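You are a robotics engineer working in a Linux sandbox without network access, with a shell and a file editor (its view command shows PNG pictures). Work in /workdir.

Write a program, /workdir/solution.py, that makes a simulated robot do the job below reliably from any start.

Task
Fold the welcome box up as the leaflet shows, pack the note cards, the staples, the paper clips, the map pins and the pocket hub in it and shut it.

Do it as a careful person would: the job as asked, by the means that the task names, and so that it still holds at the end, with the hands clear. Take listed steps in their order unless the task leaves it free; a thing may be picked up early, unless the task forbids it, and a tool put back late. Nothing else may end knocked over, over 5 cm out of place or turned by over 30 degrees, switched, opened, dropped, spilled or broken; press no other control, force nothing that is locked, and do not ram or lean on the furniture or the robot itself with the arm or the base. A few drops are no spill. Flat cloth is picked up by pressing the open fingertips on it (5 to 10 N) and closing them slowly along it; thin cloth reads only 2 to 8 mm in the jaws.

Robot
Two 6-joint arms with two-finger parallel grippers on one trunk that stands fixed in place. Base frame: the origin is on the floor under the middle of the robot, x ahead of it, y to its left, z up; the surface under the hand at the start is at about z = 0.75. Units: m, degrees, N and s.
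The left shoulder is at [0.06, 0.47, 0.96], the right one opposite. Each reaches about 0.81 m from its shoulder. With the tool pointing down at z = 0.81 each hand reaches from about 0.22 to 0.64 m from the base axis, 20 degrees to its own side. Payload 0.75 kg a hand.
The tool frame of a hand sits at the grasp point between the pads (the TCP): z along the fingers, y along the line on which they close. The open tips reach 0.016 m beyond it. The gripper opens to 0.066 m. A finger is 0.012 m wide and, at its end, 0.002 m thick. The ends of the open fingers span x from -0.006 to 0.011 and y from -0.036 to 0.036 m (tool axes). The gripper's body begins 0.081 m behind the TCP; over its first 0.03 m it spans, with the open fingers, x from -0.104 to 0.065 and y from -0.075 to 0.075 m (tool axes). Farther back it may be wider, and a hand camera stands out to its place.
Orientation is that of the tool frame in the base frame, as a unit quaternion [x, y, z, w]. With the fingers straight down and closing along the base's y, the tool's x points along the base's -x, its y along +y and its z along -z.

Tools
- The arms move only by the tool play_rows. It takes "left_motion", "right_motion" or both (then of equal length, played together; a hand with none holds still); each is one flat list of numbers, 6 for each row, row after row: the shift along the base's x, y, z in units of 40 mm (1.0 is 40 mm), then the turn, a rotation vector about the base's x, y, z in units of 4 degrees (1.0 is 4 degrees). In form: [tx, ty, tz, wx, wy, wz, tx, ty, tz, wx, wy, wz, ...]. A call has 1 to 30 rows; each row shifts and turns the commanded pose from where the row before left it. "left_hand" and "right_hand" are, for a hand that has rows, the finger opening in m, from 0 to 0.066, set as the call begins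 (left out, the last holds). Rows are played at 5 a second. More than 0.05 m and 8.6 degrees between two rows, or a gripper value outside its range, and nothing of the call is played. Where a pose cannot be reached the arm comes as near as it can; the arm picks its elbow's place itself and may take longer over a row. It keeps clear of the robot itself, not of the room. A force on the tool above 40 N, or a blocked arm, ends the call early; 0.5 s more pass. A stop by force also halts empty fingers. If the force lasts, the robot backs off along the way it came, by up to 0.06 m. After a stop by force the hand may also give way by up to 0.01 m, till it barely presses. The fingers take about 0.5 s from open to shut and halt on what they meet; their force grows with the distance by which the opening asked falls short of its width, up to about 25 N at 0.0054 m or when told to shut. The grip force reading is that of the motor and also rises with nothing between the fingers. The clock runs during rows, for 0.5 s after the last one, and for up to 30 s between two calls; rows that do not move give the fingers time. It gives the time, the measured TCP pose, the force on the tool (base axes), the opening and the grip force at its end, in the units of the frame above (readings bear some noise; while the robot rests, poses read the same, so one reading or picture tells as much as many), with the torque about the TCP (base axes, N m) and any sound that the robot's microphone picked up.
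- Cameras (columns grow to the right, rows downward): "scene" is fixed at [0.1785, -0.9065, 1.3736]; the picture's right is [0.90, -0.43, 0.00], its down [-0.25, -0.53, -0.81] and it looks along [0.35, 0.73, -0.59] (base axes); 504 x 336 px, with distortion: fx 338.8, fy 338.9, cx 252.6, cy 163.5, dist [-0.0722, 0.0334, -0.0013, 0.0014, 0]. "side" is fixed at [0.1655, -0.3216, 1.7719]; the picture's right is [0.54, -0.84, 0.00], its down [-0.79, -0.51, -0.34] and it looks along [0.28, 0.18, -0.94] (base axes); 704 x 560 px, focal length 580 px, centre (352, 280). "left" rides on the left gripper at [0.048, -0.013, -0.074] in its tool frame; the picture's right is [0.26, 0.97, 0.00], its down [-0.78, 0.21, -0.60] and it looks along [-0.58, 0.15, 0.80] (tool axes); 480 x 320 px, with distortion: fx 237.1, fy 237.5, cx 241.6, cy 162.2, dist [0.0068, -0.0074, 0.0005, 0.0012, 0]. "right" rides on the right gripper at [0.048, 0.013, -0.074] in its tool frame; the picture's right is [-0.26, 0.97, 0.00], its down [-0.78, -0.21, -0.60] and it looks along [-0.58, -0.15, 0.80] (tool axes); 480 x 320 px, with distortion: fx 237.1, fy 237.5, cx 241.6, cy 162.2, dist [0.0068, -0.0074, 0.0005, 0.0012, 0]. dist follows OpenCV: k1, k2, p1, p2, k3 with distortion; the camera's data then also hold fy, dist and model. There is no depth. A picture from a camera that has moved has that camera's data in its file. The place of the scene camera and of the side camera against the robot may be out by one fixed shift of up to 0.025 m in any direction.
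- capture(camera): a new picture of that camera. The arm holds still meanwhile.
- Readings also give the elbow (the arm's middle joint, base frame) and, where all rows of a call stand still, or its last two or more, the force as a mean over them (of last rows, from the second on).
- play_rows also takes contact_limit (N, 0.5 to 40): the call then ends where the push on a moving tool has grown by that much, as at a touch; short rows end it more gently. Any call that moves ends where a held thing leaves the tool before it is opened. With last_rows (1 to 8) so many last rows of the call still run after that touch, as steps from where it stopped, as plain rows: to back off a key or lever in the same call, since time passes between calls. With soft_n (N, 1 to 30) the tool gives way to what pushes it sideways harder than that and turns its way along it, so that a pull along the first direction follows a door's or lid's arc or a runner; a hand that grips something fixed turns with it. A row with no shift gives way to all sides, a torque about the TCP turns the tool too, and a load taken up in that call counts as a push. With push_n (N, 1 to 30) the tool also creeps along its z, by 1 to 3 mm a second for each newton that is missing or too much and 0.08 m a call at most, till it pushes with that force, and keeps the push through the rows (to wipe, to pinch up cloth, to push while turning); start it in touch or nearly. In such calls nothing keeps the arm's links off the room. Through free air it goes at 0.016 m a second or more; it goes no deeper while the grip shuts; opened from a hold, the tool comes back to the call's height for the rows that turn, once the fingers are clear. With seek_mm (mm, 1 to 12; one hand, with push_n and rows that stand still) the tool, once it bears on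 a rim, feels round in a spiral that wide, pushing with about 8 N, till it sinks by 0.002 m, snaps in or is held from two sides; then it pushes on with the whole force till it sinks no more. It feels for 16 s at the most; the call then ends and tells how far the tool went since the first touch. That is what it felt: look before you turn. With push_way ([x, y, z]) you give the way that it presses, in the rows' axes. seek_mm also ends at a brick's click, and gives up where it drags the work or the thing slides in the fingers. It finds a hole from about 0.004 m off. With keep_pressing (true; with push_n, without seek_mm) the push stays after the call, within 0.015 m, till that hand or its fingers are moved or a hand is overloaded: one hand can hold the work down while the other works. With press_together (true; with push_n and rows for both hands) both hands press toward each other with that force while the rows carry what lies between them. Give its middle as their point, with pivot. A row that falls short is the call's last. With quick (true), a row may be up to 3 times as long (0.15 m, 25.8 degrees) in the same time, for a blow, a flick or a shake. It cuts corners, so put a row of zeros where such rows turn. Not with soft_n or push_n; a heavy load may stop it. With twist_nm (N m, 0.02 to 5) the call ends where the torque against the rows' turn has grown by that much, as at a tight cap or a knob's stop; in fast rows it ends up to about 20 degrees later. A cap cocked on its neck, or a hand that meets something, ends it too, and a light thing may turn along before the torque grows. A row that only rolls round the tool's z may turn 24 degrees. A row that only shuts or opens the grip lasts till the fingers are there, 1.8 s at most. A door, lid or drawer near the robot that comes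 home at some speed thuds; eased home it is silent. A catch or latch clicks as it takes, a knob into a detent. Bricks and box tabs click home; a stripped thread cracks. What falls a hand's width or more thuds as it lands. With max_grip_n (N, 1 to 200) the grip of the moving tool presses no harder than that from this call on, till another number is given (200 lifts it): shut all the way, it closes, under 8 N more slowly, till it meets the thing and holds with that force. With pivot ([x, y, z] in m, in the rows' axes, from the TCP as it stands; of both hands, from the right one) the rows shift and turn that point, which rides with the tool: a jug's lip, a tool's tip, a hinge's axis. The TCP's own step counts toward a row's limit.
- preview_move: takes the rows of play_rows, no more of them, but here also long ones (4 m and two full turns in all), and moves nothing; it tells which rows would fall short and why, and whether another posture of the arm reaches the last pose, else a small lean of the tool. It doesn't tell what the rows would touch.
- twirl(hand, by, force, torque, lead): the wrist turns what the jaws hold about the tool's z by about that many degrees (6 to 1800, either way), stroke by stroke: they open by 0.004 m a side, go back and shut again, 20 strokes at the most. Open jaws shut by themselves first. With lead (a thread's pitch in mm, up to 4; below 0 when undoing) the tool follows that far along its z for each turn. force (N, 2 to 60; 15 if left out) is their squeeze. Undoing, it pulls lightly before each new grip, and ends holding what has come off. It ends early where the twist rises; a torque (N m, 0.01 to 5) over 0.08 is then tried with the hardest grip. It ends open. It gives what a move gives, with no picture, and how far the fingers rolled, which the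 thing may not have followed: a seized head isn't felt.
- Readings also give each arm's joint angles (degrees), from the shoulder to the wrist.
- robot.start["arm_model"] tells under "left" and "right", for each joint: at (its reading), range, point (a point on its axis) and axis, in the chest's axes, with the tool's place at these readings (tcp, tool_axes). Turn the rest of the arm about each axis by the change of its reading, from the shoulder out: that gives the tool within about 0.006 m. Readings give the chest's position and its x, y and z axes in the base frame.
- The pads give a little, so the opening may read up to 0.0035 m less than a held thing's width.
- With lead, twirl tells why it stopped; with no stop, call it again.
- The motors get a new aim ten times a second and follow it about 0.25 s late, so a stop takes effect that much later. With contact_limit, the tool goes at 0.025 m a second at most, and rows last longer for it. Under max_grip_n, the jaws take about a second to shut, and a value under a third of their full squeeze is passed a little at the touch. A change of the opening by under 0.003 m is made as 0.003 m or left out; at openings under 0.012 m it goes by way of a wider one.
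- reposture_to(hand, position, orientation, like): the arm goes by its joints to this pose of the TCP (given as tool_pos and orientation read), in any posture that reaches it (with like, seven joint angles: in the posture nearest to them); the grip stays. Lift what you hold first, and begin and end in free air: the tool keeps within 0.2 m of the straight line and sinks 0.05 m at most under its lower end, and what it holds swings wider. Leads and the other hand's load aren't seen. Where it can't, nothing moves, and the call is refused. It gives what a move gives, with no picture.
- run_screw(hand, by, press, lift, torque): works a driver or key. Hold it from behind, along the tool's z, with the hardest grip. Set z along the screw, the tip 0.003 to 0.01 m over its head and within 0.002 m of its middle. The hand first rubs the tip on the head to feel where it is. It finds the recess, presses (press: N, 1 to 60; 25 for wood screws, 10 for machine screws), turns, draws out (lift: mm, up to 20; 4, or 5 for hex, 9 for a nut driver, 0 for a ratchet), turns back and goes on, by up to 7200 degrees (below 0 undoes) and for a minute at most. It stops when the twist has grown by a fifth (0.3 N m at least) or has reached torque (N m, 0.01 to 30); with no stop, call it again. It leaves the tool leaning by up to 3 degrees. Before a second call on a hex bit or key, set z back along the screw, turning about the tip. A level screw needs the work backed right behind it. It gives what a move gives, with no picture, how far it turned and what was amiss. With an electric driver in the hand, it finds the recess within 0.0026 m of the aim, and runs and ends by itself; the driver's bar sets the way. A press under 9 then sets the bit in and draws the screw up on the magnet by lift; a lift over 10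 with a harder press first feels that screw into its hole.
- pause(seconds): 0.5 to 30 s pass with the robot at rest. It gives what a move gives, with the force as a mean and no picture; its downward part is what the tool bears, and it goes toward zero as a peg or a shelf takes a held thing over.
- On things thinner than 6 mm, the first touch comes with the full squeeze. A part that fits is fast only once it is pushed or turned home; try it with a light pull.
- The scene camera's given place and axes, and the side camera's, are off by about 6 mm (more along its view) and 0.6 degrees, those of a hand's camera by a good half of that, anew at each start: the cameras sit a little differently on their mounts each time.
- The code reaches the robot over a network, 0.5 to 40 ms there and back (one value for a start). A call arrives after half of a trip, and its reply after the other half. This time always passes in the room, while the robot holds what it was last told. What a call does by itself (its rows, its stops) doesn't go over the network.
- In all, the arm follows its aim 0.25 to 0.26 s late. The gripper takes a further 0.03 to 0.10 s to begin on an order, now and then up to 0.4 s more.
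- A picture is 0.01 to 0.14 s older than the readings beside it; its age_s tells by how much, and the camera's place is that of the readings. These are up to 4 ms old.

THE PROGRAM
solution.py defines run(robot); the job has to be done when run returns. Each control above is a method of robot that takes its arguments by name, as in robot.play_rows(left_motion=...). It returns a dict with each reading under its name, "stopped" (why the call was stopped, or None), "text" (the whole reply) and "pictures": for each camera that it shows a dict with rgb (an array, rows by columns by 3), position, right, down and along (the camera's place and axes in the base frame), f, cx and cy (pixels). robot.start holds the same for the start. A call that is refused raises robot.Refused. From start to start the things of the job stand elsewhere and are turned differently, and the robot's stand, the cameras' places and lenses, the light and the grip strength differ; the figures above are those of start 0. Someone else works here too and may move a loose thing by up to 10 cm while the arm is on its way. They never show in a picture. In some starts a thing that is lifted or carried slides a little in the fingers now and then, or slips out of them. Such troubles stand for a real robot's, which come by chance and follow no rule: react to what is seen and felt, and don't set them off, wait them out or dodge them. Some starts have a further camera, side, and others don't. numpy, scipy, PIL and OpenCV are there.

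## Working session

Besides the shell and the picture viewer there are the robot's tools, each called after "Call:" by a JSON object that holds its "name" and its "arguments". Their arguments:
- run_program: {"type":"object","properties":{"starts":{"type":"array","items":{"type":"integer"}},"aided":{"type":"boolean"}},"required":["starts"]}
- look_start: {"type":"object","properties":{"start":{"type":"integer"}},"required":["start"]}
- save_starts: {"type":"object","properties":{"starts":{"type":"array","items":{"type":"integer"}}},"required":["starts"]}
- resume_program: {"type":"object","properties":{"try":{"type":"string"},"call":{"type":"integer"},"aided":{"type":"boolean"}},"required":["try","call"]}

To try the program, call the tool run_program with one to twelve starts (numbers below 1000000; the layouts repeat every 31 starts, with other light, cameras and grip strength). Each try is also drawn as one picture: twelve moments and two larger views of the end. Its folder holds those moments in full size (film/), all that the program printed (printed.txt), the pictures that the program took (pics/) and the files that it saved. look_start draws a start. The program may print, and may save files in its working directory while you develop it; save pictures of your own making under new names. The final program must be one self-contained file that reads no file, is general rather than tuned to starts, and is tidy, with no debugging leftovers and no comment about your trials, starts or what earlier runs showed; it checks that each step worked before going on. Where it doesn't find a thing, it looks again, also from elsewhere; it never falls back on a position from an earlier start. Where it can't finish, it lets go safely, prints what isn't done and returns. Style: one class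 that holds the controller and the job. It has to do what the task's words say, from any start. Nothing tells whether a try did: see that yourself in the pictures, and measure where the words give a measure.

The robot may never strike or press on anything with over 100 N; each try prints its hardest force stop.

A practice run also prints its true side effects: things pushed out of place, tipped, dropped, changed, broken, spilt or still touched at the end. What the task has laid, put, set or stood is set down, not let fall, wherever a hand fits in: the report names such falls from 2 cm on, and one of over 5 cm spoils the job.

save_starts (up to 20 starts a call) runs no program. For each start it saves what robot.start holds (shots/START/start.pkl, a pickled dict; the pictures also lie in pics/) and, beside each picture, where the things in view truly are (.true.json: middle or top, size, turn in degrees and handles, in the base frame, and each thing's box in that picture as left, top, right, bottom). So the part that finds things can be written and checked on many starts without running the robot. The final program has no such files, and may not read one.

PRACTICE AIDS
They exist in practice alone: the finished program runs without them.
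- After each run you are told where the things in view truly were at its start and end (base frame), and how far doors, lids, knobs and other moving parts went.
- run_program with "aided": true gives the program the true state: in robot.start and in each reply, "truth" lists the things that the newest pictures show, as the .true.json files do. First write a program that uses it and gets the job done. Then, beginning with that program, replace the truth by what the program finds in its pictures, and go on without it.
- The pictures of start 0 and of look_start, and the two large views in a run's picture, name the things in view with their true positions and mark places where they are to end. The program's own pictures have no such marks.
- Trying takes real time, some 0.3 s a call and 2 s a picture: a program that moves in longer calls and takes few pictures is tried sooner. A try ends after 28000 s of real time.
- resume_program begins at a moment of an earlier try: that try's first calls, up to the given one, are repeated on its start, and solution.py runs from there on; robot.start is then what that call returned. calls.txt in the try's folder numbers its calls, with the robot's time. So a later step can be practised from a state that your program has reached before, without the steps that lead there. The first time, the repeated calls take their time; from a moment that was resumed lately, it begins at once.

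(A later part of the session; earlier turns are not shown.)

```bash
cd /workdir && cat p/2arm.py
```

```text
class BoxPacker:
    """Drives both arms, keeps a model of the box and the goods up to date, and does the job."""

    def __init__(self, robot):
        self.robot = robot
        self.reading = robot.start
        self.arm = {hand: Rec(mount=np.eye(4), offset=np.zeros(6), eye=np.eye(4), slack=np.zeros(6), lag=np.zeros(6),
                              force=np.zeros(3), opening=WIDE, busy=False, command=None, q=self.read_joints(hand))
                    for hand in SHOULDER}
        self.place = None
        self.angle = {name: 0.0 for name in PANELS}
        self.keep = 0.59
        self.bar = POOR
        self.clicks = 0
        self.tray = None
        self.goods = {}
        self.near_limit = ([0], [0.2])
        self.far_limit = ([0], [0.55])

    # ------------------------------------------------------------------ the arms

    def call(self, control, **arguments):
        reply = getattr(self.robot, control)(**arguments)
        if "left_tool_pos" in reply:
            self.reading = reply
        self.clicks += str(reply.get("heard")).count("click")
        return reply

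    def read_pose(self, hand):
        return pose(self.reading[hand + "_tool_pos"],
                    Rotation.from_quat(self.reading[hand + "_orientation"]).as_matrix())

    def read_joints(self, hand):
        return rad(np.array(self.reading[hand + "_joint angles"])[[0, 1, 3, 4, 5, 6]]) * JOINT_SIGN[hand]

    def joints(self, hand):
        """The joint angles at which a faultless arm would have its tool where this one's is."""
        arm, read = self.arm[hand], self.read_joints(hand)
        q = joints_for(hand, arm.mount @ self.read_pose(hand), read)
        return (read if q is None else q) + arm.offset

    def command_for(self, hand, q):
        return inverse(self.arm[hand].mount) @ forward(hand, q - self.arm[hand].offset)

    def tool(self, hand):
        return forward(hand, self.joints(hand))

    def aim(self, hand):
        return forward(hand, self.arm[hand].q)

    def opening(self, hand):
        return self.reading[hand + "_opening"]

    def reposture(self, hand, q):
        """Goes by the joints; this also makes the commanded pose known, from which rows count."""
        arm = self.arm[hand]
        T = self.command_for(hand, q)
        reply = self.call("reposture_to", hand=hand, position=T[:3, 3].tolist(),
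                          orientation=Rotation.from_matrix(T[:3, :3]).as_quat().tolist(),
                          like=np.insert(deg((q - arm.offset) * JOINT_SIGN[hand]), 2, 0).tolist())
        if reply["stopped"]:
            self.settle()
            raise Trouble(f"the {hand} arm stopped: {reply['stopped']}")
        arm.command, arm.q, arm.force = T, q, np.zeros(3)

    def settle(self):
        """After a stop the commands are where the arms have got to."""
        for hand, arm in self.arm.items():
            arm.command, arm.q, arm.force = self.holding(hand), self.joints(hand), np.zeros(3)

    def holding(self, hand):
        """The command that keeps an arm where it is against its own weight."""
        q = self.read_joints(hand)
        sag = rad(SAG * weight_torques(link_frames(hand, q)))
        return forward(hand, q - sag) @ inverse(forward(hand, q)) @ self.read_pose(hand)

    def true_up(self, hand):
        """In free air, what the tool is off its aim tells how far the command is from what it was taken to be."""
        arm, tool, aim = self.arm[hand], self.tool(hand), self.aim(hand)
        if norm(self.reading[hand + "_ft_force"]) < 15:
            arm.command = pose(arm.command[:3, 3] + tool[:3, 3] - aim[:3, 3], tool[:3, :3] @ aim[:3, :3].T @ arm.command[:3, :3])

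    def sync(self, hand):
        self.reposture(hand, self.joints(hand) - rad([0, 1.5, 0, 0, 0, 0]))

    def play(self, hand, path, opening=None, force=None, **options):
        """Plays joint angles as rows, allowing for sag and friction; force is what the fingertips are to exert."""
        arm = self.arm[hand]
        before = arm.force
        if force is not None:
            arm.force = np.array(force, float)
        if not before.any():
            arm.lag = np.zeros(6)
        if opening is not None:
            options[hand + "_hand"] = arm.opening = float(np.clip(opening, 0, WIDE))
        commands = [arm.command]
        for i, q in enumerate(path):
            frames = link_frames(hand, q)
            weight = weight_torques(frames)
            force = before + (arm.force - before) * min(1, (i + 1) / min(3, len(path)))
            push = joint_torques(frames, 5, apply(frames[5], (0, 0, TIP)), force)
            step = (q - arm.q) / rad(0.15)
            arm.slack = np.clip(step, -0.5, 0.5) if arm.force[2] < -4 else np.clip(arm.slack + step, -1, 1)
            lead = (STICK + STICK_LOAD * abs(weight - 1.4 * push)) * arm.slack + GIVE * push - SAG * weight
            for goal in in_rows(arm.command, [self.command_for(hand, q + arm.lag + rad(lead))], 0.24, 42):
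                commands.append(goal)
                arm.q, arm.command = q, goal
        while len(commands) > 1:
            reply = self.call("play_rows", **{hand + "_motion": as_rows(commands[:31])}, **options)
            options.pop(hand + "_hand", None)
            done = 30
            if "left the tool" in str(reply["stopped"]):  # a panel gave way: both arms take up their loads again
                done = int(re.search(r"row (\d+)", reply["stopped"])[1])
                back = {hand: commands[done], OTHER[hand]: self.arm[OTHER[hand]].command}
                reply = self.call("play_rows", **{h + "_motion": as_rows([blend(self.holding(h), T, s / 3) for s in range(4)])
                                                  for h, T in back.items()})
            if reply["stopped"] or any("out of reach" in key for key in reply):
                self.settle()
                raise Trouble(f"the {hand} arm stopped: {reply['stopped'] or 'a row fell short'}")
            commands = commands[done:]

    def move(self, hand, *poses, speed=0.1, spin=30, **options):
        """Goes straight through the poses."""
        path = joint_path(hand, in_rows(self.aim(hand), poses, speed, spin), self.arm[hand].q)
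        if path is None:
            raise Trouble(f"the {hand} arm can't follow its path")
        self.play(hand, path, **options)

    def stay(self, hand, rows=1, **options):
        self.play(hand, [self.arm[hand].q] * rows, **options)

    def wait(self, seconds):
        self.call("pause", seconds=seconds)

    def room(self, hand, path, opening, others=None, touch=0, angles=()):
        """The least clearance along a path; below the height of touch the fingers may meet the box and the table."""
        parts = [arm_points(hand, q, opening) for q in path[::max(1, len(path) // 10)] + path[-1:]]
        fingers, body = (np.vstack(part) for part in zip(*parts))
        whole = np.vstack([fingers, body])
        loose = np.vstack([fingers[fingers[:, 2] > touch], body])
        gaps = [self.furniture_room(whole), loose[:, 2].min() - TABLE - 0.002,
                np.maximum(self.table_room(fingers) - 0.005, 3 * (fingers[:, 2] - TABLE - 0.006)).min()]
        if self.place is not None:
            for name, frame in panel_frames(self.place, self.angle | dict(angles)).items():
                gaps.append(outside(apply(inverse(frame), loose), *PANELS[name].extent).min() - 0.005)
        if others is None:
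            others = self.cloud(OTHER[hand], [self.arm[OTHER[hand]].q], self.arm[OTHER[hand]].opening)
        if len(others):
            gaps.append(cKDTree(others).query(whole, distance_upper_bound=0.1)[0].min() - 0.04)
        return np.nanmin(gaps)

    @staticmethod
    def cloud(hand, path, opening):
        return np.vstack([np.vstack(arm_points(hand, q, opening)) for q in path[::max(1, len(path) // 6)] + path[-1:]])

    def furniture_room(self, points, under=0):
        """How far points stay from the robot's stand (above this height), the tray, and the back of the table."""
        x, y, z = points.T
        gaps = [np.maximum(x - np.where(z < under, 0.08, 0.193), z - 0.86), np.interp(y, *self.far_limit) - x + 0.7 * (z - TABLE)]
        if self.tray is not None:
            gaps += [outside(apply(inverse(self.tray), points), -size - (0, 0, 1), size) for size in (TRAY + (0.004, 0.004, 0), TRAY + (-0.015, -0.015, 0.017))]
        return np.min(gaps)

    def table_room(self, points):
        return points[:, 0] - np.interp(points[:, 1], *self.near_limit)

    def route(self, hand, goal, height, opening):
        """Joint angles up to a height, over, and down to the goal; None where something is in the way."""
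        def raised(T):
            return pose((0, 0, max(0, height - T[2, 3]))) @ T

        start = self.aim(hand)
        up = joint_path(hand, in_rows(start, [raised(start)], 0.15, 30), self.arm[hand].q) or [self.arm[hand].q]
        down = joint_path(hand, [goal] + in_rows(goal, [goal, raised(goal)], 0.12, 30)) or joint_path(hand, [goal])
        if down is None:
            return None
        change = down[-1] - up[-1]
        n = 1 + int(max(deg(np.abs(change[[0, 3, 4, 5]]).sum() + abs(change[1] + change[2])) / 7.5,
                        deg(np.abs(change[:3]).max()) / 3.5))
        over = [up[-1] + change * i / n for i in range(n + 1)]
        lifted = [joints_for(hand, raised(forward(hand, q)), q) for q in over]
        if all(joint_room(q) > 2 and q[4] > rad(7) for q in lifted):
            over = lifted
        least = min(0, self.room(hand, up[-1:], opening), self.room(hand, down[-1:], opening))
        return (up, over, down[::-1]) if self.room(hand, over, opening) >= least - 1e-4 else None

    def travel(self, hand, goal, height=0.84, **options):
        opening = options.get("opening", self.arm[hand].opening)
        if joints_for(hand, goal) is None:
            raise Trouble(f"the {hand} arm doesn't reach that far")
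        self.make_room(hand, np.linspace(self.arm[hand].q, joints_for(hand, goal), 6).tolist())
        for more in (0, 0.04, 0.08, 0.14, 0.2):
            route = self.route(hand, goal, height + more, opening)
            if route:
                break
        else:
            raise Trouble(f"the {hand} arm finds no way")
        up, over, down = route
        self.play(hand, up + over[1:-1] + down[:1], **options)
        self.true_up(hand)
        if np.abs(down[-1] - down[0]).max() > 1e-3:
            self.play(hand, down)
            self.true_up(hand)

    def park(self, hand):
        goal = leaning(hand, SHOULDER[hand] * (1, 0.9, 1) + (0.27, 0, 0), 10)
        if norm(goal - self.aim(hand)) > 0.02:
            self.travel(hand, goal, 0.9)

    def make_room(self, hand, path):
        """Parks the other arm if it is idle and near this path."""
        other = self.arm[OTHER[hand]]
        gap = cKDTree(self.cloud(OTHER[hand], [other.q], WIDE)).query(self.cloud(hand, path[1:], WIDE))[0].min()
        if gap < 0.05 and not other.force.any() and not other.busy:
            self.arm[hand].busy = True
            try:
                self.park(OTHER[hand])
            finally:
                self.arm[hand].busy = False

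    def rated(self, ways, pose_of, steps, opening, touch, angles, spread):
        """The ways that their arms follow with ease and room, best first, down to a spread of scores."""
        for way in ways:
            way.score = -way.cost
            for step in (steps[-1], steps[0], steps[len(steps) // 2]):
                if way.score > self.bar:
                    way.score = min(way.score, ease(joints_for(way.hand, pose_of(way, *step))) - way.cost)
        found, bar = [], self.bar
        for way in sorted(ways, key=lambda way: -way.score):
            if way.score <= bar:
                break
            way.poses = [pose_of(way, *step) for step in steps]
            way.path = joint_path(way.hand, in_rows(way.poses[0], way.poses, 0.2, 40))
            if way.path:
                way.score = min(map(ease, way.path)) - way.cost - 0.5 * np.abs(np.diff(way.path, axis=0)).sum()
                way.score += tightness(self.room(way.hand, way.path, opening, (), touch, angles)) if way.score > bar else 0
                if way.score > bar:
                    way.cloud, bar = self.cloud(way.hand, way.path, opening), max(bar, way.score - spread)
                    found.append(way)
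        return sorted(found, key=lambda way: -way.score)

    def best(self, ways, pose_of, steps, opening, holds=(), moves=(), touch=np.inf):
        """The best way or None; with holds, also the one for the other hand while panels move to these angles."""
        ways = self.rated(ways, pose_of, steps, opening, touch, dict.fromkeys(moves, np.nan), 8 if holds else 0)
        if not ways or not holds:
            return ways[0] if ways else None
        holds = self.rated([hold for hold in holds if any(way.hand != hold.hand for way in ways)], self.over,
                           [[0.03], [0]], 0.02, holds[0].down[2, 3] + 0.002, moves, 12)
        found, bar = None, self.bar
        for way, hold in product(ways, holds):
            score = min(way.score, hold.score)
            if hold.hand != way.hand and score > bar:
                score += tightness(cKDTree(hold.cloud).query(way.cloud, distance_upper_bound=0.05)[0].min() - 0.04)
                if score > bar:
                    found, bar = Rec(**vars(way) | dict(hold=hold, score=score)), score
        return found

    def press(self, hand, newtons):
        """Bears down with the fingertips, which are in touch; the aim counts from where they really rest."""
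        arm = self.arm[hand]
        self.stay(hand, 2, force=(0, 0, -0.5 * newtons))
        arm.lag = self.joints(hand) - arm.q
        self.stay(hand, 2, force=(0, 0, -newtons))

    def catch_up(self, hand):
        """Makes up for most of what a loaded arm trails its aim, unless it pushes hard already."""
        arm = self.arm[hand]
        if norm(self.reading[hand + "_ft_force"]) < 20:
            arm.lag = arm.lag + 0.6 * np.clip(arm.q - self.joints(hand), -rad(2), rad(2))
```

```bash
cd /workdir && cat p/3see.py
```

```text
    # ------------------------------------------------------------------ seeing

    def snap(self, camera):
        """A new picture; one from a hand gets its true place, and the fingers are blanked out."""
        view = view_of(self.call("capture", camera=camera)["pictures"][camera])
        if camera in self.arm:
            view.hand, view.q, view.read = camera, self.read_joints(camera), view.pose
            view.seat = inverse(self.read_pose(camera)) @ view.read
            points = hand_points(round(self.opening(camera), 3))[0]
            for side in (1, -1):
                finger = apply(self.read_pose(camera), points[(side * points[:, 1] >= 0) & (points[:, 2] > -0.06)])
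                cv2.fillConvexPoly(view.hidden, cv2.convexHull(np.int32(project(view, finger))), np.nan)
            view.shade, view.pose = view.shade + view.hidden, self.true_camera(view)
        return view

    def true_camera(self, view):
        arm = self.arm[view.hand]
        return arm.mount @ forward(view.hand, view.q + arm.offset) @ inverse(forward(view.hand, view.q)) @ view.read @ arm.eye

    def viewpoints(self, hand, target, distances, swings=(0,)):
        """Joint angles at which the hand's camera sees a point of the room past the fingers."""
        found = []
        for distance, tilt, swing, roll in product(distances, (-15, 5, 25, 40, 52), swings, range(-150, 151, 30)):
            q = joints_for(hand, leaning(hand, target, tilt, roll, swing) @ pose((0, 0, TIP - distance)) @ inverse(SIGHT))
            if joint_room(q) > 15 and q[4] > rad(20) and q[2] < rad(135) and abs(q[0]) < rad(75) and self.room(hand, [q], WIDE, None if self.arm[OTHER[hand]].force.any() else ()) > 0.025:
                found.append(q)
        return found

    def peer(self, hand, target, distance, above, tried=()):
        """A picture of a point from as nearly above another as the arm easily gets, in a posture unlike the tried views'."""
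        options = [q for q in self.viewpoints(hand, target, (distance, distance + 0.06)) if all(norm(q - view.q) > 0.8 for view in tried)]
        if not options:
            raise Trouble(f"the {hand} hand gets no new view")
        q = min(options, key=lambda q: norm(q - self.arm[hand].q) + 8 * norm((forward(hand, q) @ SIGHT)[:2, 3] - above[:2]))
        self.travel(hand, forward(hand, q), opening=WIDE, max_grip_n=200)
        return self.snap(hand)

    def survey(self):
        """Finds the blank, and learns from pictures of it how far the joints and the hands' cameras are off."""
        for attempt in range(3):
            for hand in SHOULDER:
                self.park(hand)
            scene = self.snap("side" if attempt == 1 and "side" in self.robot.start["pictures"] else "scene")
            places = [pose((0.45, 0, TABLE), rot_z(rad(a))) for a in range(0, 360, 2)]
            self.place = search_box(scene, places, self.angle, np.array([0.2, 0.45]), 0.004)[0]
            views = [view for hand in SHOULDER for view in self.circle_blank(hand)]
            if self.calibrate(views):
                rough = search_box(scene, [self.place], self.angle, 0.06, 0.004)[0]
                scene.pose = self.place @ inverse(rough) @ scene.pose
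                scene.pose = fit_box(scene, self.place, self.angle, doubts_of(0.01, 0.5, 0, 0)).camera
                self.map_table(views + [scene])
                return self.map_table(views + [scene, self.peer(nearer_hand(self.tray), self.tray[:3, 3], 0.36, self.tray[:3, 3])])
        raise Trouble("the blank isn't to be found")

    def circle_blank(self, hand):
        """Pictures of the flat blank from postures that are far apart."""
        target = min(apply(self.place, [(0, -0.03, 0), (0, 0.06, 0)]), key=lambda point: norm(point - SHOULDER[hand]))
        options = [q for q in self.viewpoints(hand, target, (0.28, 0.38, 0.45), (-60, 0, 60)) if forward(hand, q)[2, 3] > TABLE + 0.17]
        chosen, views = options[:1], []
        while 0 < len(chosen) < 8:
            chosen.append(max(options, key=lambda q: norm((q - chosen) * (1, 1, 1, 1, 1, 0.6), axis=1).min()))
        for q in sorted(chosen, key=lambda q: q[5]):
            with suppress(Trouble):
                self.travel(hand, forward(hand, q), opening=WIDE)
                views.append(self.snap(hand))
        self.park(hand)
        return views

    def place_view(self, view):
        """Works out from where against the flat blank a picture was taken; tells whether that came out clearly."""
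        view.pose = self.true_camera(view)
        places = [self.place @ pose((0, 0, z), rot_matrix(rad(turn)))
                  for z, *turn in product((0, -0.013, 0.013), (0, -3.5, 3.5), (0, -3.5, 3.5), range(-8, 9, 2))]
        view.pose = self.place @ inverse(search_box(view, places, self.angle, 0.09, 0.003)[0]) @ view.pose
        for _ in range(2):
            fit = fit_box(view, self.place, self.angle, doubts_of(0.02, 3.5, 0, 0))
            view.pose = fit.camera
        spread = np.linalg.inv(fit.known[:6, :6] + np.eye(6)) + np.diag(doubts_of(0.0007, 0.13, 0, 0)[:6] ** 2)
        view.from_blank, view.trust = inverse(self.place) @ fit.camera, np.linalg.cholesky(np.linalg.inv(spread))
        return fit.hits > 35 and fit.share > 0.58

    def calibrate(self, views):
        """Fits the arms' mounts and zero errors, the cameras' seats and the blank's place; tells whether the pictures agree."""
        def misses(x):
            self.place = rough @ pose((*0.03 * x[:2], 0), rot_z(0.03 * x[2]))
            for (hand, arm), own in zip(self.arm.items(), x[3:].reshape(2, 6, 3)):
                arm.offset = np.r_[0.012 * own[0], 0.04 * own[1]]
                arm.eye = pose((0.004, 0.004, 0.006) * own[2], rot_matrix(0.006 * own[3]))
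                arm.mount = pose(SHOULDER[hand] + (0.007, 0.007, 0.003) * own[4], rot_matrix(0.006 * own[5])) @ pose(-SHOULDER[hand])
            errors = [inverse(self.place @ view.from_blank) @ self.true_camera(view) for view in placed]
            return np.reshape([np.r_[E[:3, 3], rot_vector(E[:3, :3])] @ view.trust for E, view in zip(errors, placed)], (-1, 6))

        def all_misses(x):
            return np.r_[x, misses(x).ravel(), np.ravel([project(own[0], CORNERS, own[0].seat @ self.arm[own[0].hand].eye) - pixels
                                                         for own, pixels in zip(by_hand, corners)])]

        rough, placed = self.place, []
        by_hand = [own for own in ([view for view in views if view.hand == hand] for hand in SHOULDER) if len(own) > 3]
        corners = [finger_corners(own) for own in by_hand]
        for _ in range(2):
            placed += [view for view in views if not any(view is other for other in placed) and self.place_view(view)]
            while placed:
                off = norm(misses(least_squares(all_misses, np.zeros(39), method="lm").x), axis=1)
                if off.max() < 7:
                    break
                del placed[off.argmax()]
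        self.p("cal", *off.round().astype(int))
        for view in views:
            view.pose = self.true_camera(view)
        return all(sum(view.hand == hand for view in placed) >= 5 for hand in SHOULDER)

    def map_table(self, views):
        """Finds the table's near edge and the tray: what is dark from everywhere isn't the table's top."""
        cell, low = 0.004, np.array([0.1, -0.7])
        points = grid(low, (0.85, 0.7), cell)
        around = apply(self.place, grid((-0.13, -0.16), (0.13, 0.3), 0.01, 0))
        light = np.fmax.reduce([sample(view.rgb.min(2), project(view, points))
                                / np.nanpercentile(sample(view.rgb.min(2), project(view, around)), 85) for view in views])
        top, ys = np.clip(light, 0.55, 0.8), np.linspace(-0.5, 0.3, 80)

        def rise(line):
            rows, columns = (np.polyval(line, ys) - low[0]) / cell, (ys - low[1]) / cell
            return np.nansum(sample(top, np.dstack([columns, rows + 2])) - sample(top, np.dstack([columns, rows - 2])))

        self.near_limit = ys, np.polyval(max(product(np.arange(-0.3, 0.3, 0.01), np.arange(0.12, 0.42, cell)), key=rise), ys)
        dark = np.float32(light < 0.65) * (points[..., 0] > np.interp(points[..., 1], *self.near_limit))
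        spots, window = [], grid((-0.2, -0.2), (0.201, 0.201), cell, 0)
        for turn in rad(range(0, 180, 2)):
            gap = outside(window @ rot_z(turn), -TRAY, TRAY)
            match = cv2.filter2D(dark, -1, np.float32(np.clip(-gap / 0.006, -1, 1) * (gap < 0.02)))
            match = cv2.blur(match, (5, 5)) * (norm(points - self.place[:3, 3], axis=2) < 0.5) * (points[..., 0] < 0.62)
            spots.append((match.max(), pose(points.reshape(-1, 3)[match.argmax()], rot_z(turn))))
        self.tray = max(spots, key=lambda spot: spot[0])[1]
        self.light = light

        # The table is known to be free as far back as the blank and the tray lie.
        blank = apply(self.place, grid((-0.149, -0.16), (0.15, 0.3), 0.0149, 0)).reshape(-1, 3)
        taken = np.vstack([blank, apply(self.tray, grid(-TRAY[:2] - 0.03, TRAY[:2] + 0.03, 0.01, 0)).reshape(-1, 3)])
        self.far_limit = ys, [np.max(taken[:, 0] + 0.03 - 0.6 * abs(taken[:, 1] - y), initial=max(0.555, x + 0.33)) for y, x in zip(*self.near_limit)]

    def track(self, view, names, reach):
        """Fits the box to a picture, starting with and without the named panels, which may stand otherwise than expected."""
        places = [self.place @ pose(R=rot_z(a)) for a in np.arange(-6 * reach, 6.01 * reach, 0.025)]
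        fits = []
        for angles in (self.angle, {**self.angle, **dict.fromkeys(names, np.nan)})[:1 + bool(names)]:
            loose = {name: 0.2 if angle == 0 else 2 for name, angle in angles.items()}
            place = search_box(view, places, angles, reach, 0.002)[0]
            place, angles = fit_box(view, place, angles, doubts_of(0.0006, 0.1, 0.005, 2, [*loose.values()])).place, dict(self.angle)
            for name in names:
                def clarity(angle):
                    return find_edges(view, view.pose, place, {**angles, name: angle}, 2.5).clarity - 0.02 * abs(angle - self.angle[name])

                least = max(-50 if "ear" in name else -3, angles[name] - 80)
                angles[name], loose[name] = max(np.arange(least, min(125, angles[name] + 35), 2.0), key=clarity), 8
            fits.append(fit_box(view, place, angles, doubts_of(0.0006, 0.1, 0.005, 2, [*loose.values()])))
        fit = max(fits, key=lambda fit: fit.hits * fit.share)
        fit.sure = (fit.share > 0.6 and fit.hits > 20 and fit.doubts[6:8].max() < 0.0015
                    and all(doubt < (3.5 if angle > 55 else 7) for doubt, angle in zip(fit.doubts[9:], fit.angles.values())))
        return fit

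    def look(self, hand, *names):
        """Finds the box again, and how the named panels stand; where a picture leaves doubt, from elsewhere too."""
        frames = panel_frames(self.place, self.angle)
        target = np.mean([apply(frames[name], np.mean(PANELS[name].extent, 0)) for name in ("floor", *names[:1])], 0)
        above = apply(self.crease(names[0], 0, True), (0.04 if "ear" in names[0] else 0.17, 0, 0)) if names else target
        views = []
        for distance, reach in ((0.3, 0.035), (0.3, 0.06), (0.38, 0.13), (0.33, 0.13), (0.27, 0.13)):
            views.append(self.peer(hand, target, distance, above, views))
            fit = self.track(views[-1], names, reach)
            if fit.sure:
                self.place = fit.place
                self.angle = {name: angle if self.angle[name] or name in names else 0.0 for name, angle in fit.angles.items()}
                return views[-1]
        raise Trouble("the box can't be made out")
```

```bash
cd /workdir && cat p/4job.py
```

```text
    # ------------------------------------------------------------------ moving and holding the box

    def crease(self, name, along=0.0, turned=False):
        """The frame on a panel's crease, fixed to its parent or turned with it: x outward, z toward the box's inside."""
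        panel = PANELS[name]
        return panel_frames(self.place, self.angle)[name if turned else panel.parent] @ panel.crease @ pose((0, along, 0))

    def arrange(self, plan):
        """Slides the box to the nearest place where the plan finds a good way, and gives that way."""
        for slack in (0, 8, 16, 24):
            place, way = self.search_places(plan, slack, 1.8) or self.search_places(plan, slack, 0.7) or (None, None)
            if place is self.place:
                self.make_room(way.hand, way.path)
                return way
            if place is None:
                break
            self.shift_box(place)
        raise Trouble("there is no place where the hands get at the box")

    def search_places(self, plan, slack, stride):
        """Tries the places that the box can be slid to, nearest first, skipping those within a stride of a bad one."""
        here, rim = self.place, on_panels(pose(), self.angle, EDGES.panel[::3], EDGES.middle[::3])

        def room(place):
            return min(self.furniture_room(apply(place, rim), TABLE + 0.02) - 0.01,
                       self.table_room(apply(place, [(0, -0.08, 0), (0, 0.08, 0)])).min() - 0.045)

        moves = np.array(list(product(np.arange(-16, 17) * 0.015, np.arange(-13, 14) * 0.03, rad(range(-176, 177, 8)) if self.handles() else [0])))
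        moves = moves[np.argsort(norm(moves * SHIFT_COST, axis=1))]
        least, skip, found, best = min(0, room(here)), np.zeros(len(moves), bool), None, 2 * POOR
        for i, (x, y, turn) in enumerate(moves):
            cost = 3 + norm(moves[i] * SHIFT_COST) if i else 0
            if GOOD - slack - cost <= best:
                break
            place = pose((x, y, 0)) @ here @ pose(R=rot_z(turn)) if i else here
            if skip[i] or room(place) < least or any(room(blend(here, place, s)) < least - 0.003 for s in np.linspace(0.1, 0.9, 7)):
                continue
            cost += 300 * max(0, -room(place)) * (i > 0)
            self.place, self.bar = place, max(POOR, best + cost - 4)
            way = plan()
            self.place, self.bar = here, POOR
            if not way or (i and not self.shift_way(place)):
                skip |= norm((moves - moves[i]) * SHIFT_COST, axis=1) < stride
            elif (score := min(way.score + slack * (i == 0), GOOD - slack) - cost) > best:
                found, best = (place, way), score
            else:
                skip |= norm((moves - moves[i]) * SHIFT_COST, axis=1) < 0.6 * stride
        return found

    def handles(self):
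        return [name for name in ("left side", "right side") if self.angle[name] > 75]

    def shift_way(self, goal):
        """To take a standing side near its top, or else to press on the floor, and to slide the box to a place."""
        if self.handles():
            grips = [tip_at(self.crease(name, 0, True), (0.022, 0, 0), axes((-1, lean, 0), (0, 0, side)))
                     for name, side, lean in product(self.handles(), (1, -1), (0, -0.5, 0.5))]
            ways = [Rec(hand=hand, grip=grip, cost=20 + 20 * grip[2, 2]) for hand, grip in product(SHOULDER, grips)]
        else:
            ways = [Rec(hand=hand, grip=leaning(hand, apply(self.place, (0, 0.01, BOARD + 0.0001 * tilt)), tilt), cost=0.1 * tilt)
                    for hand, tilt in product(SHOULDER, (0, 20, 35))]
        return self.best(ways, lambda way, s: blend(self.place, goal, s) @ inverse(self.place) @ way.grip, np.linspace([0], 1, 9), 0.03)

    def shift_box(self, goal):
        way = self.shift_way(goal)
        hand = way.hand
        self.park(OTHER[hand])
        self.travel(hand, pose((0, 0, 0.04)) @ way.grip, opening=0.03 if self.handles() else WIDE, max_grip_n=200)
        self.move(hand, way.grip, speed=0.05)
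        if self.handles():
            self.stay(hand, opening=0)
            self.move(hand, *way.poses[1:], speed=0.07, spin=18)
            self.stay(hand, opening=0.024)
        else:
            self.press(hand, 10)
            self.move(hand, *way.poses[1:], speed=0.05, force=3.3 * unit(goal[:3, 3] - self.place[:3, 3]) - (0, 0, 10))
            self.stay(hand, 2, force=(0, 0, -10))
        self.place = goal
        self.let_go(hand, 0.045)
        self.look(hand)

    def holds_at(self, points):
        """The ways in which a hand could hold the box down at one of these points of it."""
        return [Rec(hand=hand, down=leaning(hand, point + (0, 0, 0.008 * np.sin(rad(tilt))), tilt, 0, swing), cost=0.05 * tilt + 0.4 * i)
                for hand, (i, point), tilt, swing in product(SHOULDER, enumerate(apply(self.place, points)), (10, 30, 42, 54), (0, -30, 30, -60, 60))]

    @staticmethod
    def over(hold, height):
        return pose((0, 0, height)) @ hold.down

    def hold_down(self, hold, newtons):
        self.travel(hold.hand, self.over(hold, 0.02), opening=0.02, max_grip_n=200)
        self.move(hold.hand, hold.down, speed=0.04)
        self.press(hold.hand, newtons)

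    def let_go(self, hand, height=0.08):
        """Takes the load off the fingertips without dragging them, and lifts them."""
        start = self.aim(hand)
        inward = unit((SHOULDER[hand] - start[:3, 3]) * (1, 1, 0))
        for lift in ((0, 0, height), (0, 0, height) + 0.3 * height * inward, (0, 0, 0.025), (0, 0, 0.012)):
            poses = [pose((0, 0, z)) @ start for z in (0.0005, 0.001, 0.0015, 0.002, 0.003, 0.006, 0.012) if self.arm[hand].force.any()]
            if joint_path(hand, in_rows(start, poses + [pose(lift) @ start], 0.1, 30), self.arm[hand].q):
                break
        self.move(hand, *poses, pose(lift) @ start, force=(0, 0, 0))

    # ------------------------------------------------------------------ folding

    def stance(self, way, pin, opening, tilt, z=0.0):
        """One fingertip on the card beside a crease, the other out over the panel, tilted toward the first."""
        z += BOARD / 2 + 0.0015 * np.sin(rad(tilt))
        R, tip = axes((0, 0, -1), (way.side, 0, 0)), (0, -way.side * opening / 2, TIP)
        T = tip_at(way.frame, (-pin, 0, z), rot_y(-rad(tilt)) @ R, tip)
        for _ in range(3 if way.planar and tilt > 0 else 0):
            out = way.frame[:3, :3].T @ (T[:3, 3] - SHOULDER[way.hand])
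            lean = np.arctan(out[1] / out[0] * np.sin(rad(tilt)))
            T = tip_at(way.frame, (-pin, 0, z + 0.0055 * abs(np.sin(lean))), rot_y(-rad(tilt)) @ rot_x(lean) @ R, tip)
        return T

    def pinch_way(self, name):
        frame, ways = self.crease(name), []
        for hand, side, planar in product(SHOULDER, (1, -1), (False, True)):
            out = frame[:3, :3].T @ (frame[:3, 3] - SHOULDER[hand])
            if not planar or abs(out[1]) < 0.4 * out[0]:
                ways.append(Rec(hand=hand, frame=frame, side=side, planar=planar, cost=2 * planar))
        return self.best(ways, self.stance, [(0.015, WIDE, 0, 0.06), (0.015, WIDE, -3)] + [(0.03, 0.045, t) for t in np.linspace(0, 50, 6)], 0.05)

    def fold(self, name, least, goal):
        """Rolls a panel over, stroke by stroke, till it stays at the least angle or beyond."""
        length = apply(inverse(PANELS[name].crease), np.c_[PANELS[name].outline, PANELS[name].outline[:, 0]])[:, 0].max()
        hold = goal / self.keep
        for _ in range(9):
            angle = self.angle[name]
            if angle >= least:
                return
            way = self.arrange(lambda: self.pinch_way(name))
            self.stroke(way, max(0, angle), length + 0.047 * (name == "wall top"), hold)
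            self.angle[name] = min(goal, angle + 29)
            self.look(way.hand, name)
            self.p(name, f"hold {hold:.0f} set {self.angle[name]:.1f} score {way.score:.0f}")
            if angle > 0.8 * goal:
                hold = min(170, hold + (goal - self.angle[name]) / self.keep)
        raise Trouble(f"the {name} doesn't stay up")

    def stroke(self, way, angle, length, goal):
        """One finger pins the card inside the crease; the other takes the panel by its edge and rolls it over."""
        hand, slides, reach = way.hand, angle > 52, length * np.cos(rad(angle))
        pin = min(1.1 * length, WIDE - reach - 0.009) if slides else min(0.019, WIDE - reach - 0.0045)
        span = min(WIDE, pin + max(0, reach) + 0.009)
        most = deg(np.arcsin(min(0.766, 0.73 * length / pin)))
        lean = -deg((BOARD + 0.0007) / span) if angle < 12 else 0

        def stance(opening, tilt, z=0.0):
            return self.stance(way, pin, opening, tilt, z)

        self.travel(hand, stance(span, lean, 0.012 + length * np.sin(rad(angle))), 0.8, opening=span, max_grip_n=200)
        self.move(hand, stance(span, lean, 0.004), speed=0.06)
        self.move(hand, stance(span, lean), speed=0.02)
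        self.press(hand, 22)
        asked = least = jaw_gap(length, pin, goal, most) - 0.001
        if not slides:
            asked = max(least, jaw_gap(length, pin, angle, 0) - 0.02)
            self.move(hand, stance(jaw_gap(length, pin, angle, 0), lean), speed=0.007, opening=asked, max_grip_n=10)
        self.note(hand, f"closed pin {pin:.3f}")
        for tilts in np.array_split(np.linspace(0, most, 21), 4):
            span, grip = self.opening(hand), {}
            if slides:
                asked = max(least, jaw_gap(length, pin, np.interp(tilts[-1], (0, most), (angle + 12, goal)), tilts[-1]) - 0.0025)
                grip = dict(opening=asked, max_grip_n=18 if tilts[-1] < most else 200)
            spans = np.linspace(span, asked + 0.002 if slides else span - 0.002, len(tilts))
            self.move(hand, *map(stance, spans, tilts), force=(0, 0, -21) - way.frame[:3, 0] * tilts[-1] / 20, **grip)
            self.note(hand, f"tilt {tilts[-1]:.0f} asked {asked:.3f}")
        self.wait(7)
        span = min(WIDE, self.opening(hand) + 0.008)
        self.move(hand, *[stance(span, most)] * 3, opening=span, max_grip_n=200, force=(0, 0, -8))
        self.move(hand, *[stance(WIDE, t) for t in np.linspace(most, 0, 9)[1:]], opening=WIDE, spin=40)
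        self.let_go(hand, 0.055)

    @staticmethod
    def turned(way, angle, lift=0.0):
        """A grip on a panel that stands at this angle."""
        return pose((0, 0, lift)) @ way.frame @ pose(R=rot_y(-rad(angle))) @ way.grip

    def ear_way(self, name, goal):
        """To take an ear from above and turn it, while the other hand holds the flat end of the box down."""
        frame = self.crease(name)
        up, x = np.sign(frame[2, 1]), np.sign(PANELS[name].crease[0, 3])
        ways = [Rec(hand=hand, frame=frame, cost=0.2 * lean,
                    grip=tip_at(pose(), (0.038 + 0.0006 * lean, up * 0.002, 0), axes((np.tan(rad(lean)), -up, 0), (0, 0, side))))
                for hand, side, lean in product(SHOULDER, (1, -1), (0, 20) if "front" in name else (0,))]
        points = [(-0.08 * x, -0.165, BOARD), (0, -0.165, BOARD), (0.08 * x, -0.165, BOARD), (-0.06 * x, 0.2, BOARD), (-0.06 * x, 0.26, BOARD)]
        return self.best(ways, self.turned, np.linspace([self.angle[name]], goal, 8), 0, self.holds_at(points))

    def fold_ear(self, name, low, high):
        """Turns an ear past its place, or back from it, till it rests between these angles."""
        goal, over = (low + high) / 2, 0
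        for _ in range(5):
            angle = self.angle[name]
            if low <= angle <= high:
                return
            turn = min(168, (goal + over) / self.keep) if angle < low else goal - 15
            way = self.arrange(lambda: self.ear_way(name, turn))
            hand = way.hand
            self.hold_down(way.hold, 14)
            self.travel(hand, self.turned(way, angle, 0.035), 0.83, opening=0.022, max_grip_n=200)
            self.move(hand, self.turned(way, angle), speed=0.06)
            self.stay(hand, opening=0)
            self.move(hand, *[self.turned(way, a, 0.002) for a in np.linspace(angle, turn, 22)], spin=41)
            self.wait(8)
            self.note(hand, "turned")
            self.move(hand, *[self.turned(way, a, 0.002) for a in np.linspace(turn, goal, 9)[1:]], spin=41)
            self.stay(hand, opening=0.018)
            self.move(hand, self.turned(way, goal, 0.04))
            self.let_go(way.hold.hand)
            self.angle[name] = goal
            self.look(hand, name)
            self.p(name, f"turn {turn:.0f} set {self.angle[name]:.1f} score {way.score:.0f}")
            over += np.clip(goal - self.angle[name], 0, 6)
        raise Trouble(f"the {name} doesn't stay turned in")

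    def raise_sides(self):
        sides = sorted(("left side", "right side"), key=lambda name: -getattr(self.pinch_way(name), "score", -99))
        for name in sides:
            self.fold(name, 86.5, 94)

    def turn_ears(self):
        for end, low, high in (("back ear", 87, 96), ("front ear", 84, 90)):
            for name in ("left " + end, "right " + end):
                self.look(nearer_hand(self.place), name)
                self.fold_ear(name, low, high)
```

```bash
cd /workdir && cat p/5front.py p/6lid.py p/7pack.py
```

```text
    # ------------------------------------------------------------------ the front wall

    @staticmethod
    def straddle(way, x, z, tilt, opening):
        """The outer fingertip at this place against a crease, the tool tilted away from the box."""
        R = rot_y(rad(tilt)) @ axes((0, 0, -1), (way.side, 0, 0)) @ rot_y(rad(way.lean * np.interp(tilt, (0, 50), (1, way.stays))))
        return tip_at(way.frame, (x, 0, z), R, (0, way.side * opening / 2, TIP))

    def straddle_way(self, name, steps, leans, moves):
        ways = [Rec(hand=hand, side=side, lean=lean, stays=stays, frame=frame, cost=0.08 * abs(lean) * (1 + 2 * stays))
                for frame in (self.crease(name, 0.025), self.crease(name, -0.025))
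                for hand, side, lean, stays in product(SHOULDER, (1, -1), leans, (0, 0.5)) if lean or not stays]
        return self.best(ways, self.straddle, steps, steps[0][3], self.holds_at(FLOOR_HOLDS), moves)

    def raise_front(self):
        """Bends the inner wall up; then one finger goes under it and lifts it, with the front wall, on an arc."""
        self.fold("wall top", 20, 40)
        walls = rad(np.linspace(0, 80, 9))
        steps = [(0.112, 0.04, 42, 0.05), (0.106, 0.014, 42, 0.05), (0.08, 0.007, 44, 0.05)]
        for wall in walls:
            x, _, z = rot_y(-wall) @ ((0.048, 0, 0) + rot_y(-rad(self.angle["wall top"] + 14)) @ (0.031, 0, -BOARD / 2))
            steps.append((x, z, 50, 0.05))
        way = self.arrange(lambda: self.straddle_way("front wall", steps, (0, 35, -35), {"front wall": 80, "wall top": 55}))
        hand = way.hand
        self.hold_down(way.hold, 19)
        self.travel(hand, way.poses[0], 0.86, opening=0.05, max_grip_n=200)
        self.move(hand, *way.poses[1:3], speed=0.05)
        for wall, T in zip(walls, way.poses[3:]):
            self.move(hand, T, speed=0.04, force=way.frame[:3, :3] @ rot_y(-wall - 0.26) @ (0, 0, 4))
            self.catch_up(hand)
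            self.note(hand, f"raise {deg(wall):.0f}")
        self.wait(6)
        self.move(hand, self.straddle(way, 0.1, 0.055, 50, 0.05), force=(0, 0, 0))
        self.angle["front wall"] = 44.0
        self.let_go(way.hold.hand)
        self.look(hand, "front wall", "wall top")

    def lock_front(self):
        """One finger rolls the inner wall over and down; the other holds the front wall upright against it."""
        way = self.arrange(lambda: self.straddle_way("front wall", [step[:4] for step in LOCKING], (0, 20, -20, 35, -35, 45, -45), {"front wall": 90, "wall top": 90}))
        self.p("lock", way.hand, way.side, way.lean, way.stays, round(way.score))
        hand = way.hand
        self.hold_down(way.hold, 19)
        self.travel(hand, way.poses[0], 0.88, opening=LOCKING[0][3], max_grip_n=200)
        for T, (*_, opening, inward, down) in zip(way.poses[1:], LOCKING[1:]):
            self.move(hand, T, speed=0.03, spin=14, force=way.frame[:3, :3] @ (-inward, 0, -down), opening=opening * (opening > 0.01))
            self.catch_up(hand)
            self.note(hand, f"lock {_}")
        self.wait(4)
        self.note(hand, "squeezed")
        closed = self.opening(hand) < 0.0115
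        self.stay(hand, 3, force=(0, 0, 0))
        self.stay(hand, opening=0.024 if closed else WIDE)
        self.let_go(hand, 0.06)
        self.let_go(way.hold.hand)
        self.angle.update({"front wall": 90.0, "wall top": 78.0, "inner wall": 101.0})
        self.look(way.hold.hand, "front wall")
        if not closed or self.angle["front wall"] < 80:
            raise Trouble("the front wall sprang open again")

    def press_on(self, point, newtons):
        """Presses straight down on a point of the box; gives the clicks heard."""
        def plan():
            ways = [Rec(hand=hand, down=tip_at(self.place, point, rot_y(rad(tilt)) @ axes((0, 0, -1), (side, 0, 0)), (0.0025, 0, TIP)), cost=0.2 * abs(tilt))
                    for hand, side, tilt in product(SHOULDER, (1, -1), (0, -15, 15))]
            return self.best(ways, self.over, [[0.04], [0]], 0.02)

        way, before = self.arrange(plan), self.clicks
        self.hold_down(way, newtons)
        self.wait(3)
        self.note(way.hand, "pressed")
        self.let_go(way.hand, 0.04)
        return self.clicks - before

    def seat_front(self):
        self.p("clicks", self.press_on((0, -0.0756, 0.051), 24))
        self.angle.update({"wall top": 90.0, "inner wall": 90.0})
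        self.look(nearer_hand(self.place), "front wall")

    # ------------------------------------------------------------------ the lid

    def lid_point(self, wall, lid, along, off=0.0):
        """A point off the outside of the lid, against the back wall's crease."""
        return rot_y(-rad(wall)) @ ((0.0475, 0, 0) + rot_y(-rad(lid)) @ (along, 0, -BOARD / 2 - off))

    def lift_way(self):
        hinge, ways = self.crease("back wall"), []
        for wing in ("left lid wing", "right lid wing"):
            frame = pose((0.015, 0, 0)) @ inverse(hinge) @ self.crease(wing, 0, True)
            ways += [Rec(hand=hand, cost=0, grip=frame @ pose((0.022, 0, 0), axes((-1, 0, 0), (0, 0, side)))) for hand, side in product(SHOULDER, (1, -1))]
        return self.best(ways, lambda way, a: tip_at(hinge, rot_y(-a) @ way.grip[:3, 3], rot_y(-a / 2) @ way.grip[:3, :3]),
                         np.linspace([0], rad(42), 8), 0.02, self.holds_at(FLOOR_HOLDS))

    def lift_lid(self):
        """Lifts the lid by a wing, so that it stays clear of the table."""
        way = self.arrange(self.lift_way)
        hand = way.hand
        self.hold_down(way.hold, 16)
        self.travel(hand, way.poses[0] @ pose((0, 0, -0.035)), opening=0.026, max_grip_n=200)
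        self.move(hand, way.poses[0], speed=0.06)
        self.stay(hand, opening=0)
        self.move(hand, *way.poses[1:], speed=0.07)
        self.wait(5)
        self.move(hand, *way.poses[:3:-1])
        self.stay(hand, opening=0.025)
        self.move(hand, way.poses[4] @ pose((0, 0, -0.05)))
        self.let_go(way.hold.hand)
        self.angle["back wall"] = 13.0
        self.look(hand, "back wall", "lid")

    def raise_back(self):
        """One finger goes under the lid and raises it, with the back wall, till that stands against the ears."""
        def step(wall, lid, along=0.133, off=0.0):
            x, _, z = self.lid_point(wall, lid, along, off)
            return x, z, 52, WIDE

        wall, lid = self.angle["back wall"], self.angle["lid"]
        steps = [step(wall, lid, 0.2, 0.005), step(wall, lid, 0.17, 0.015), step(wall, lid, off=0.015)]
        steps += [step(a, lid + b) for a, b in zip(np.linspace(wall, 82, 7), np.linspace(6, 14, 7))]
        way = self.arrange(lambda: self.straddle_way("back wall", steps, (0, 35, -35), {"back wall": 90, "lid": lid + 18}))
        self.hold_down(way.hold, 16)
        self.travel(way.hand, self.straddle(way, *steps[0]), 0.9, opening=WIDE, max_grip_n=200)
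        self.move(way.hand, *[self.straddle(way, *s) for s in steps[1:]], speed=0.06)
        self.wait(6)
        self.note(way.hand, "raised")
        back = [step(a, lid + 4, off=0.005) for a in (80, 68, 55)] + [step(50, lid, 0.2, 0.03)]
        self.move(way.hand, *[self.straddle(way, *s) for s in back])
        self.angle["back wall"] = 42.0
        self.let_go(way.hold.hand)
        self.look(way.hand, "back wall", "lid")

    def on_lid(self, way, wall, lid, along, tilt, off=0.0):
        """The fingertips on the outside of the lid, this far from its crease."""
        point = self.lid_point(wall, lid, along, off + 0.0055 * abs(np.sin(rad(wall + lid + tilt))))
        return tip_at(way.frame, point, rot_y(rad(tilt)) @ rot_x(rad(way.lean)) @ axes((0, 0, -1), (0, way.side, 0)), (0.0025, 0, TIP))

    def sweep_steps(self):
        wall, lid = self.angle["back wall"], self.angle["lid"]
        tilt = np.interp(wall + lid, (60, 150), (70, 33))
        return ([(wall, lid, 0.185 if wall < 55 else 0.13, tilt, 0.03), (wall, lid, 0.13, tilt, 0.012)]
                + [step for step in SWEEP if step[0] + step[1] > wall + lid + 5])

    def sweep_way(self, steps):
        ways = [Rec(hand=hand, side=side, lean=lean, frame=self.crease("back wall"), cost=0.1 * abs(lean))
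                for hand, side, lean in product(SHOULDER, (1, -1), (0, 15, -15))]
        guides = [Rec(hand=hand, cost=0.1 * abs(lean), down=self.straddle(Rec(frame=self.crease("front wall"), side=side, lean=lean, stays=1), 0.002, 0.0415, 45, 0.021))
                  for hand, lean, side in product(SHOULDER, (0, 15, -15, 28, -28), (1, -1))]
        return self.best(ways, self.on_lid, steps, 0.012, guides, {"back wall": 90, "lid": 55})

    # ------------------------------------------------------------------ the goods

    def in_box(self, T):
        return outside(apply(inverse(self.place), T[:3, 3]), (-0.1, -0.075, -1), (0.1, 0.08, 1)) < 0

    def resting(self, T):
        """The level pose under this one, on the box's floor, the tray or the table."""
        on_tray = outside(apply(inverse(self.tray), T[:3, 3])[:2], -TRAY[:2], TRAY[:2]) < 0
        return pose((*T[:2, 3], TABLE + (BOARD if self.in_box(T) else 0.004 * on_tray)), rot_z(heading(T)))

    def spot(self, view, name, near, reach):
        """Where one of the goods shows in a picture, or None."""
        found = find_good(view, GOODS[name], self.resting(near), reach)
        self.score = found.score
        if found.score > (0.42 if self.in_box(found.pose) else 0.55):
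            self.goods[name] = self.resting(found.pose)
            return self.goods[name]

    def seek(self, name):
        """Looks for one of the goods where it was, on the tray, in the box and between them."""
        ends = [self.tray @ pose((0, y, 0)) for y in (0.08, -0.08)]
        for distance, reach in ((0.28, 0.13), (0.38, 0.22)):
            for near in (self.goods.get(name, self.tray), *ends, self.place, blend(self.tray, self.place, 0.5)):
                with suppress(Trouble):
                    view = self.peer(nearer_hand(self.tray), near[:3, 3], distance, near[:3, 3])
                    if [self.spot(view, other, near, reach) for other in (name, *GOODS.keys() - self.goods.keys())][0] is not None:
                        return
        raise Trouble(f"the {name} can't be found")

    def grips(self, name, turns, most):
        """The grips on one of the goods, in its own frame, that a hand reaches with ease."""
        grips = []
        for hand, turn, tilt, lean in product(SHOULDER, turns, (0, 10, -10, 18, -18, 30, -30, 42, -42), (0, 10, -10)):
            grip = tip_at(pose(R=rot_z(rad(turn))), (-0.00022 * tilt, 0, 0.004 + 0.00008 * abs(tilt) + 0.0002 * abs(lean)),
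                          rot_x(rad(lean)) @ rot_y(rad(tilt)) @ DOWN, (0.0025, 0, TIP))
            strain = -ease(joints_for(hand, self.goods[name] @ grip))
            if abs(tilt) <= most and strain < 15:
                grips.append(Rec(hand=hand, grip=grip, cost=0.6 * strain + 0.03 * abs(tilt) + 0.4 * abs(lean)))
        return grips

    def carry_way(self, name, grips, goals):
        """To take one of the goods by one of these grips to one of these goals, given with their costs."""
        least = min((grip.cost for grip in grips), default=0)
        ways = [Rec(hand=grip.hand, grip=grip.grip, goal=goal, cost=grip.cost - least + cost) for grip, (cost, goal) in product(grips, goals)]
        return self.best(ways, lambda way, s, z: pose((0, 0, z)) @ blend(self.goods[name], way.goal, s) @ way.grip,
                         [(0, 0.035), (0.25, 0.064), (0.6, 0.064), (1, 0.064), (1, 0.026), (1, 0 if self.in_box(goals[0][1]) else 0.026)], 0.022, touch=TABLE + 0.03)

    def carry(self, name, way):
        hand, width = way.hand, np.abs(way.grip[:2, 1]) @ GOODS[name].size[:2]
        was = self.goods[name]
        self.travel(hand, was @ way.grip @ pose((0, 0, -0.07)), opening=WIDE, max_grip_n=200)
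        now = self.spot(self.snap(hand), name, was, 0.03)
        if now is None or norm(now[:3, 3] - was[:3, 3]) > 0.015 or norm(now - was) > 0.3:
            raise Trouble(f"the {name} moved")
        self.move(hand, pose((0, 0, 0.024)) @ now @ way.grip, opening=width + 0.018)
        self.true_up(hand)
        self.move(hand, now @ way.grip, speed=0.04)
        self.stay(hand, 3, opening=0, max_grip_n=9)
        self.stay(hand, 2)
        self.note(hand, "gripped")
        for path in (way.poses[:1], way.poses[1:5], [pose((0, 0, -0.001)) @ way.goal @ way.grip]):
            if abs(self.opening(hand) - width) > 0.006:
                raise Trouble(f"the {name} slipped")
            self.move(hand, *path, speed=0.1 if len(path) > 1 else 0.04)
            self.note(hand, "carried")
            if len(path) > 1:
                self.true_up(hand)
        self.stay(hand, 2, opening=width + 0.005)
        self.goods[name] = way.goal
        self.move(hand, way.poses[3], speed=0.06)

    def is_packed(self, name, view):
        """Tells whether one of the goods lies in the box, clear of where the lid's wings and flap go."""
        T = self.spot(view, name, self.place, 0.09)
        corners = np.array(list(product((-0.5, 0.5), (-0.5, 0.5), [0]))) * GOODS[name].size
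        return T is not None and outside(apply(inverse(self.place) @ T, corners), (-0.089, -0.067, -1), (0.089, 0.08, 1)).max() < 0

    def bring_nearer(self, name):
        """Sets one of the goods down on a free spot of the tray where the hands get at it better."""
        goals = []
        for x, y, turn in product((-0.035, 0.035), np.linspace(-0.1, 0.1, 7), rad(range(0, 360, 30))):
            T = self.resting(self.tray @ pose((x, y, 0), rot_z(turn)))
            if all(norm(T[:3, 3] - there[:3, 3]) > 0.065 for other, there in self.goods.items() if other != name):
                goals.append((40 * norm(T[:2, 3] - (0.3, 0)) + 12 * abs((T[:3, 3] - SHOULDER[nearer_hand(T)]) @ T[:3, 1]), T))
        way = self.carry_way(name, self.grips(name, range(0, 360, 90 if GOODS[name].size[0] < 0.06 else 180), 42), goals)
        if not way:
            raise Trouble(f"the {name} can't be reached")
        self.carry(name, way)

    def packing_way(self, name):
        x, y = GOODS[name].berth
        grips = self.grips(name, (0, 180), 18 if y < 0 else 42)
        if not grips:
            raise Trouble(f"the {name} can't be gripped")
        return self.arrange(lambda: self.carry_way(name, grips, [(0, self.place @ pose((x, y, BOARD), rot_z(turn))) for turn in rad([90, -90])]))

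    def pack(self, name):
        """Puts one of the goods in its place in the box."""
        self.seek(name)
        try:
            way = self.packing_way(name)
        except Trouble:
            self.bring_nearer(name)
            way = self.packing_way(name)
        self.p("carry", way.hand, round(way.score), deg(way.grip[:2, 2]).round())
        self.carry(name, way)
        if not self.is_packed(name, self.look(way.hand)):
            raise Trouble(f"the {name} didn't come to lie in the box")
```

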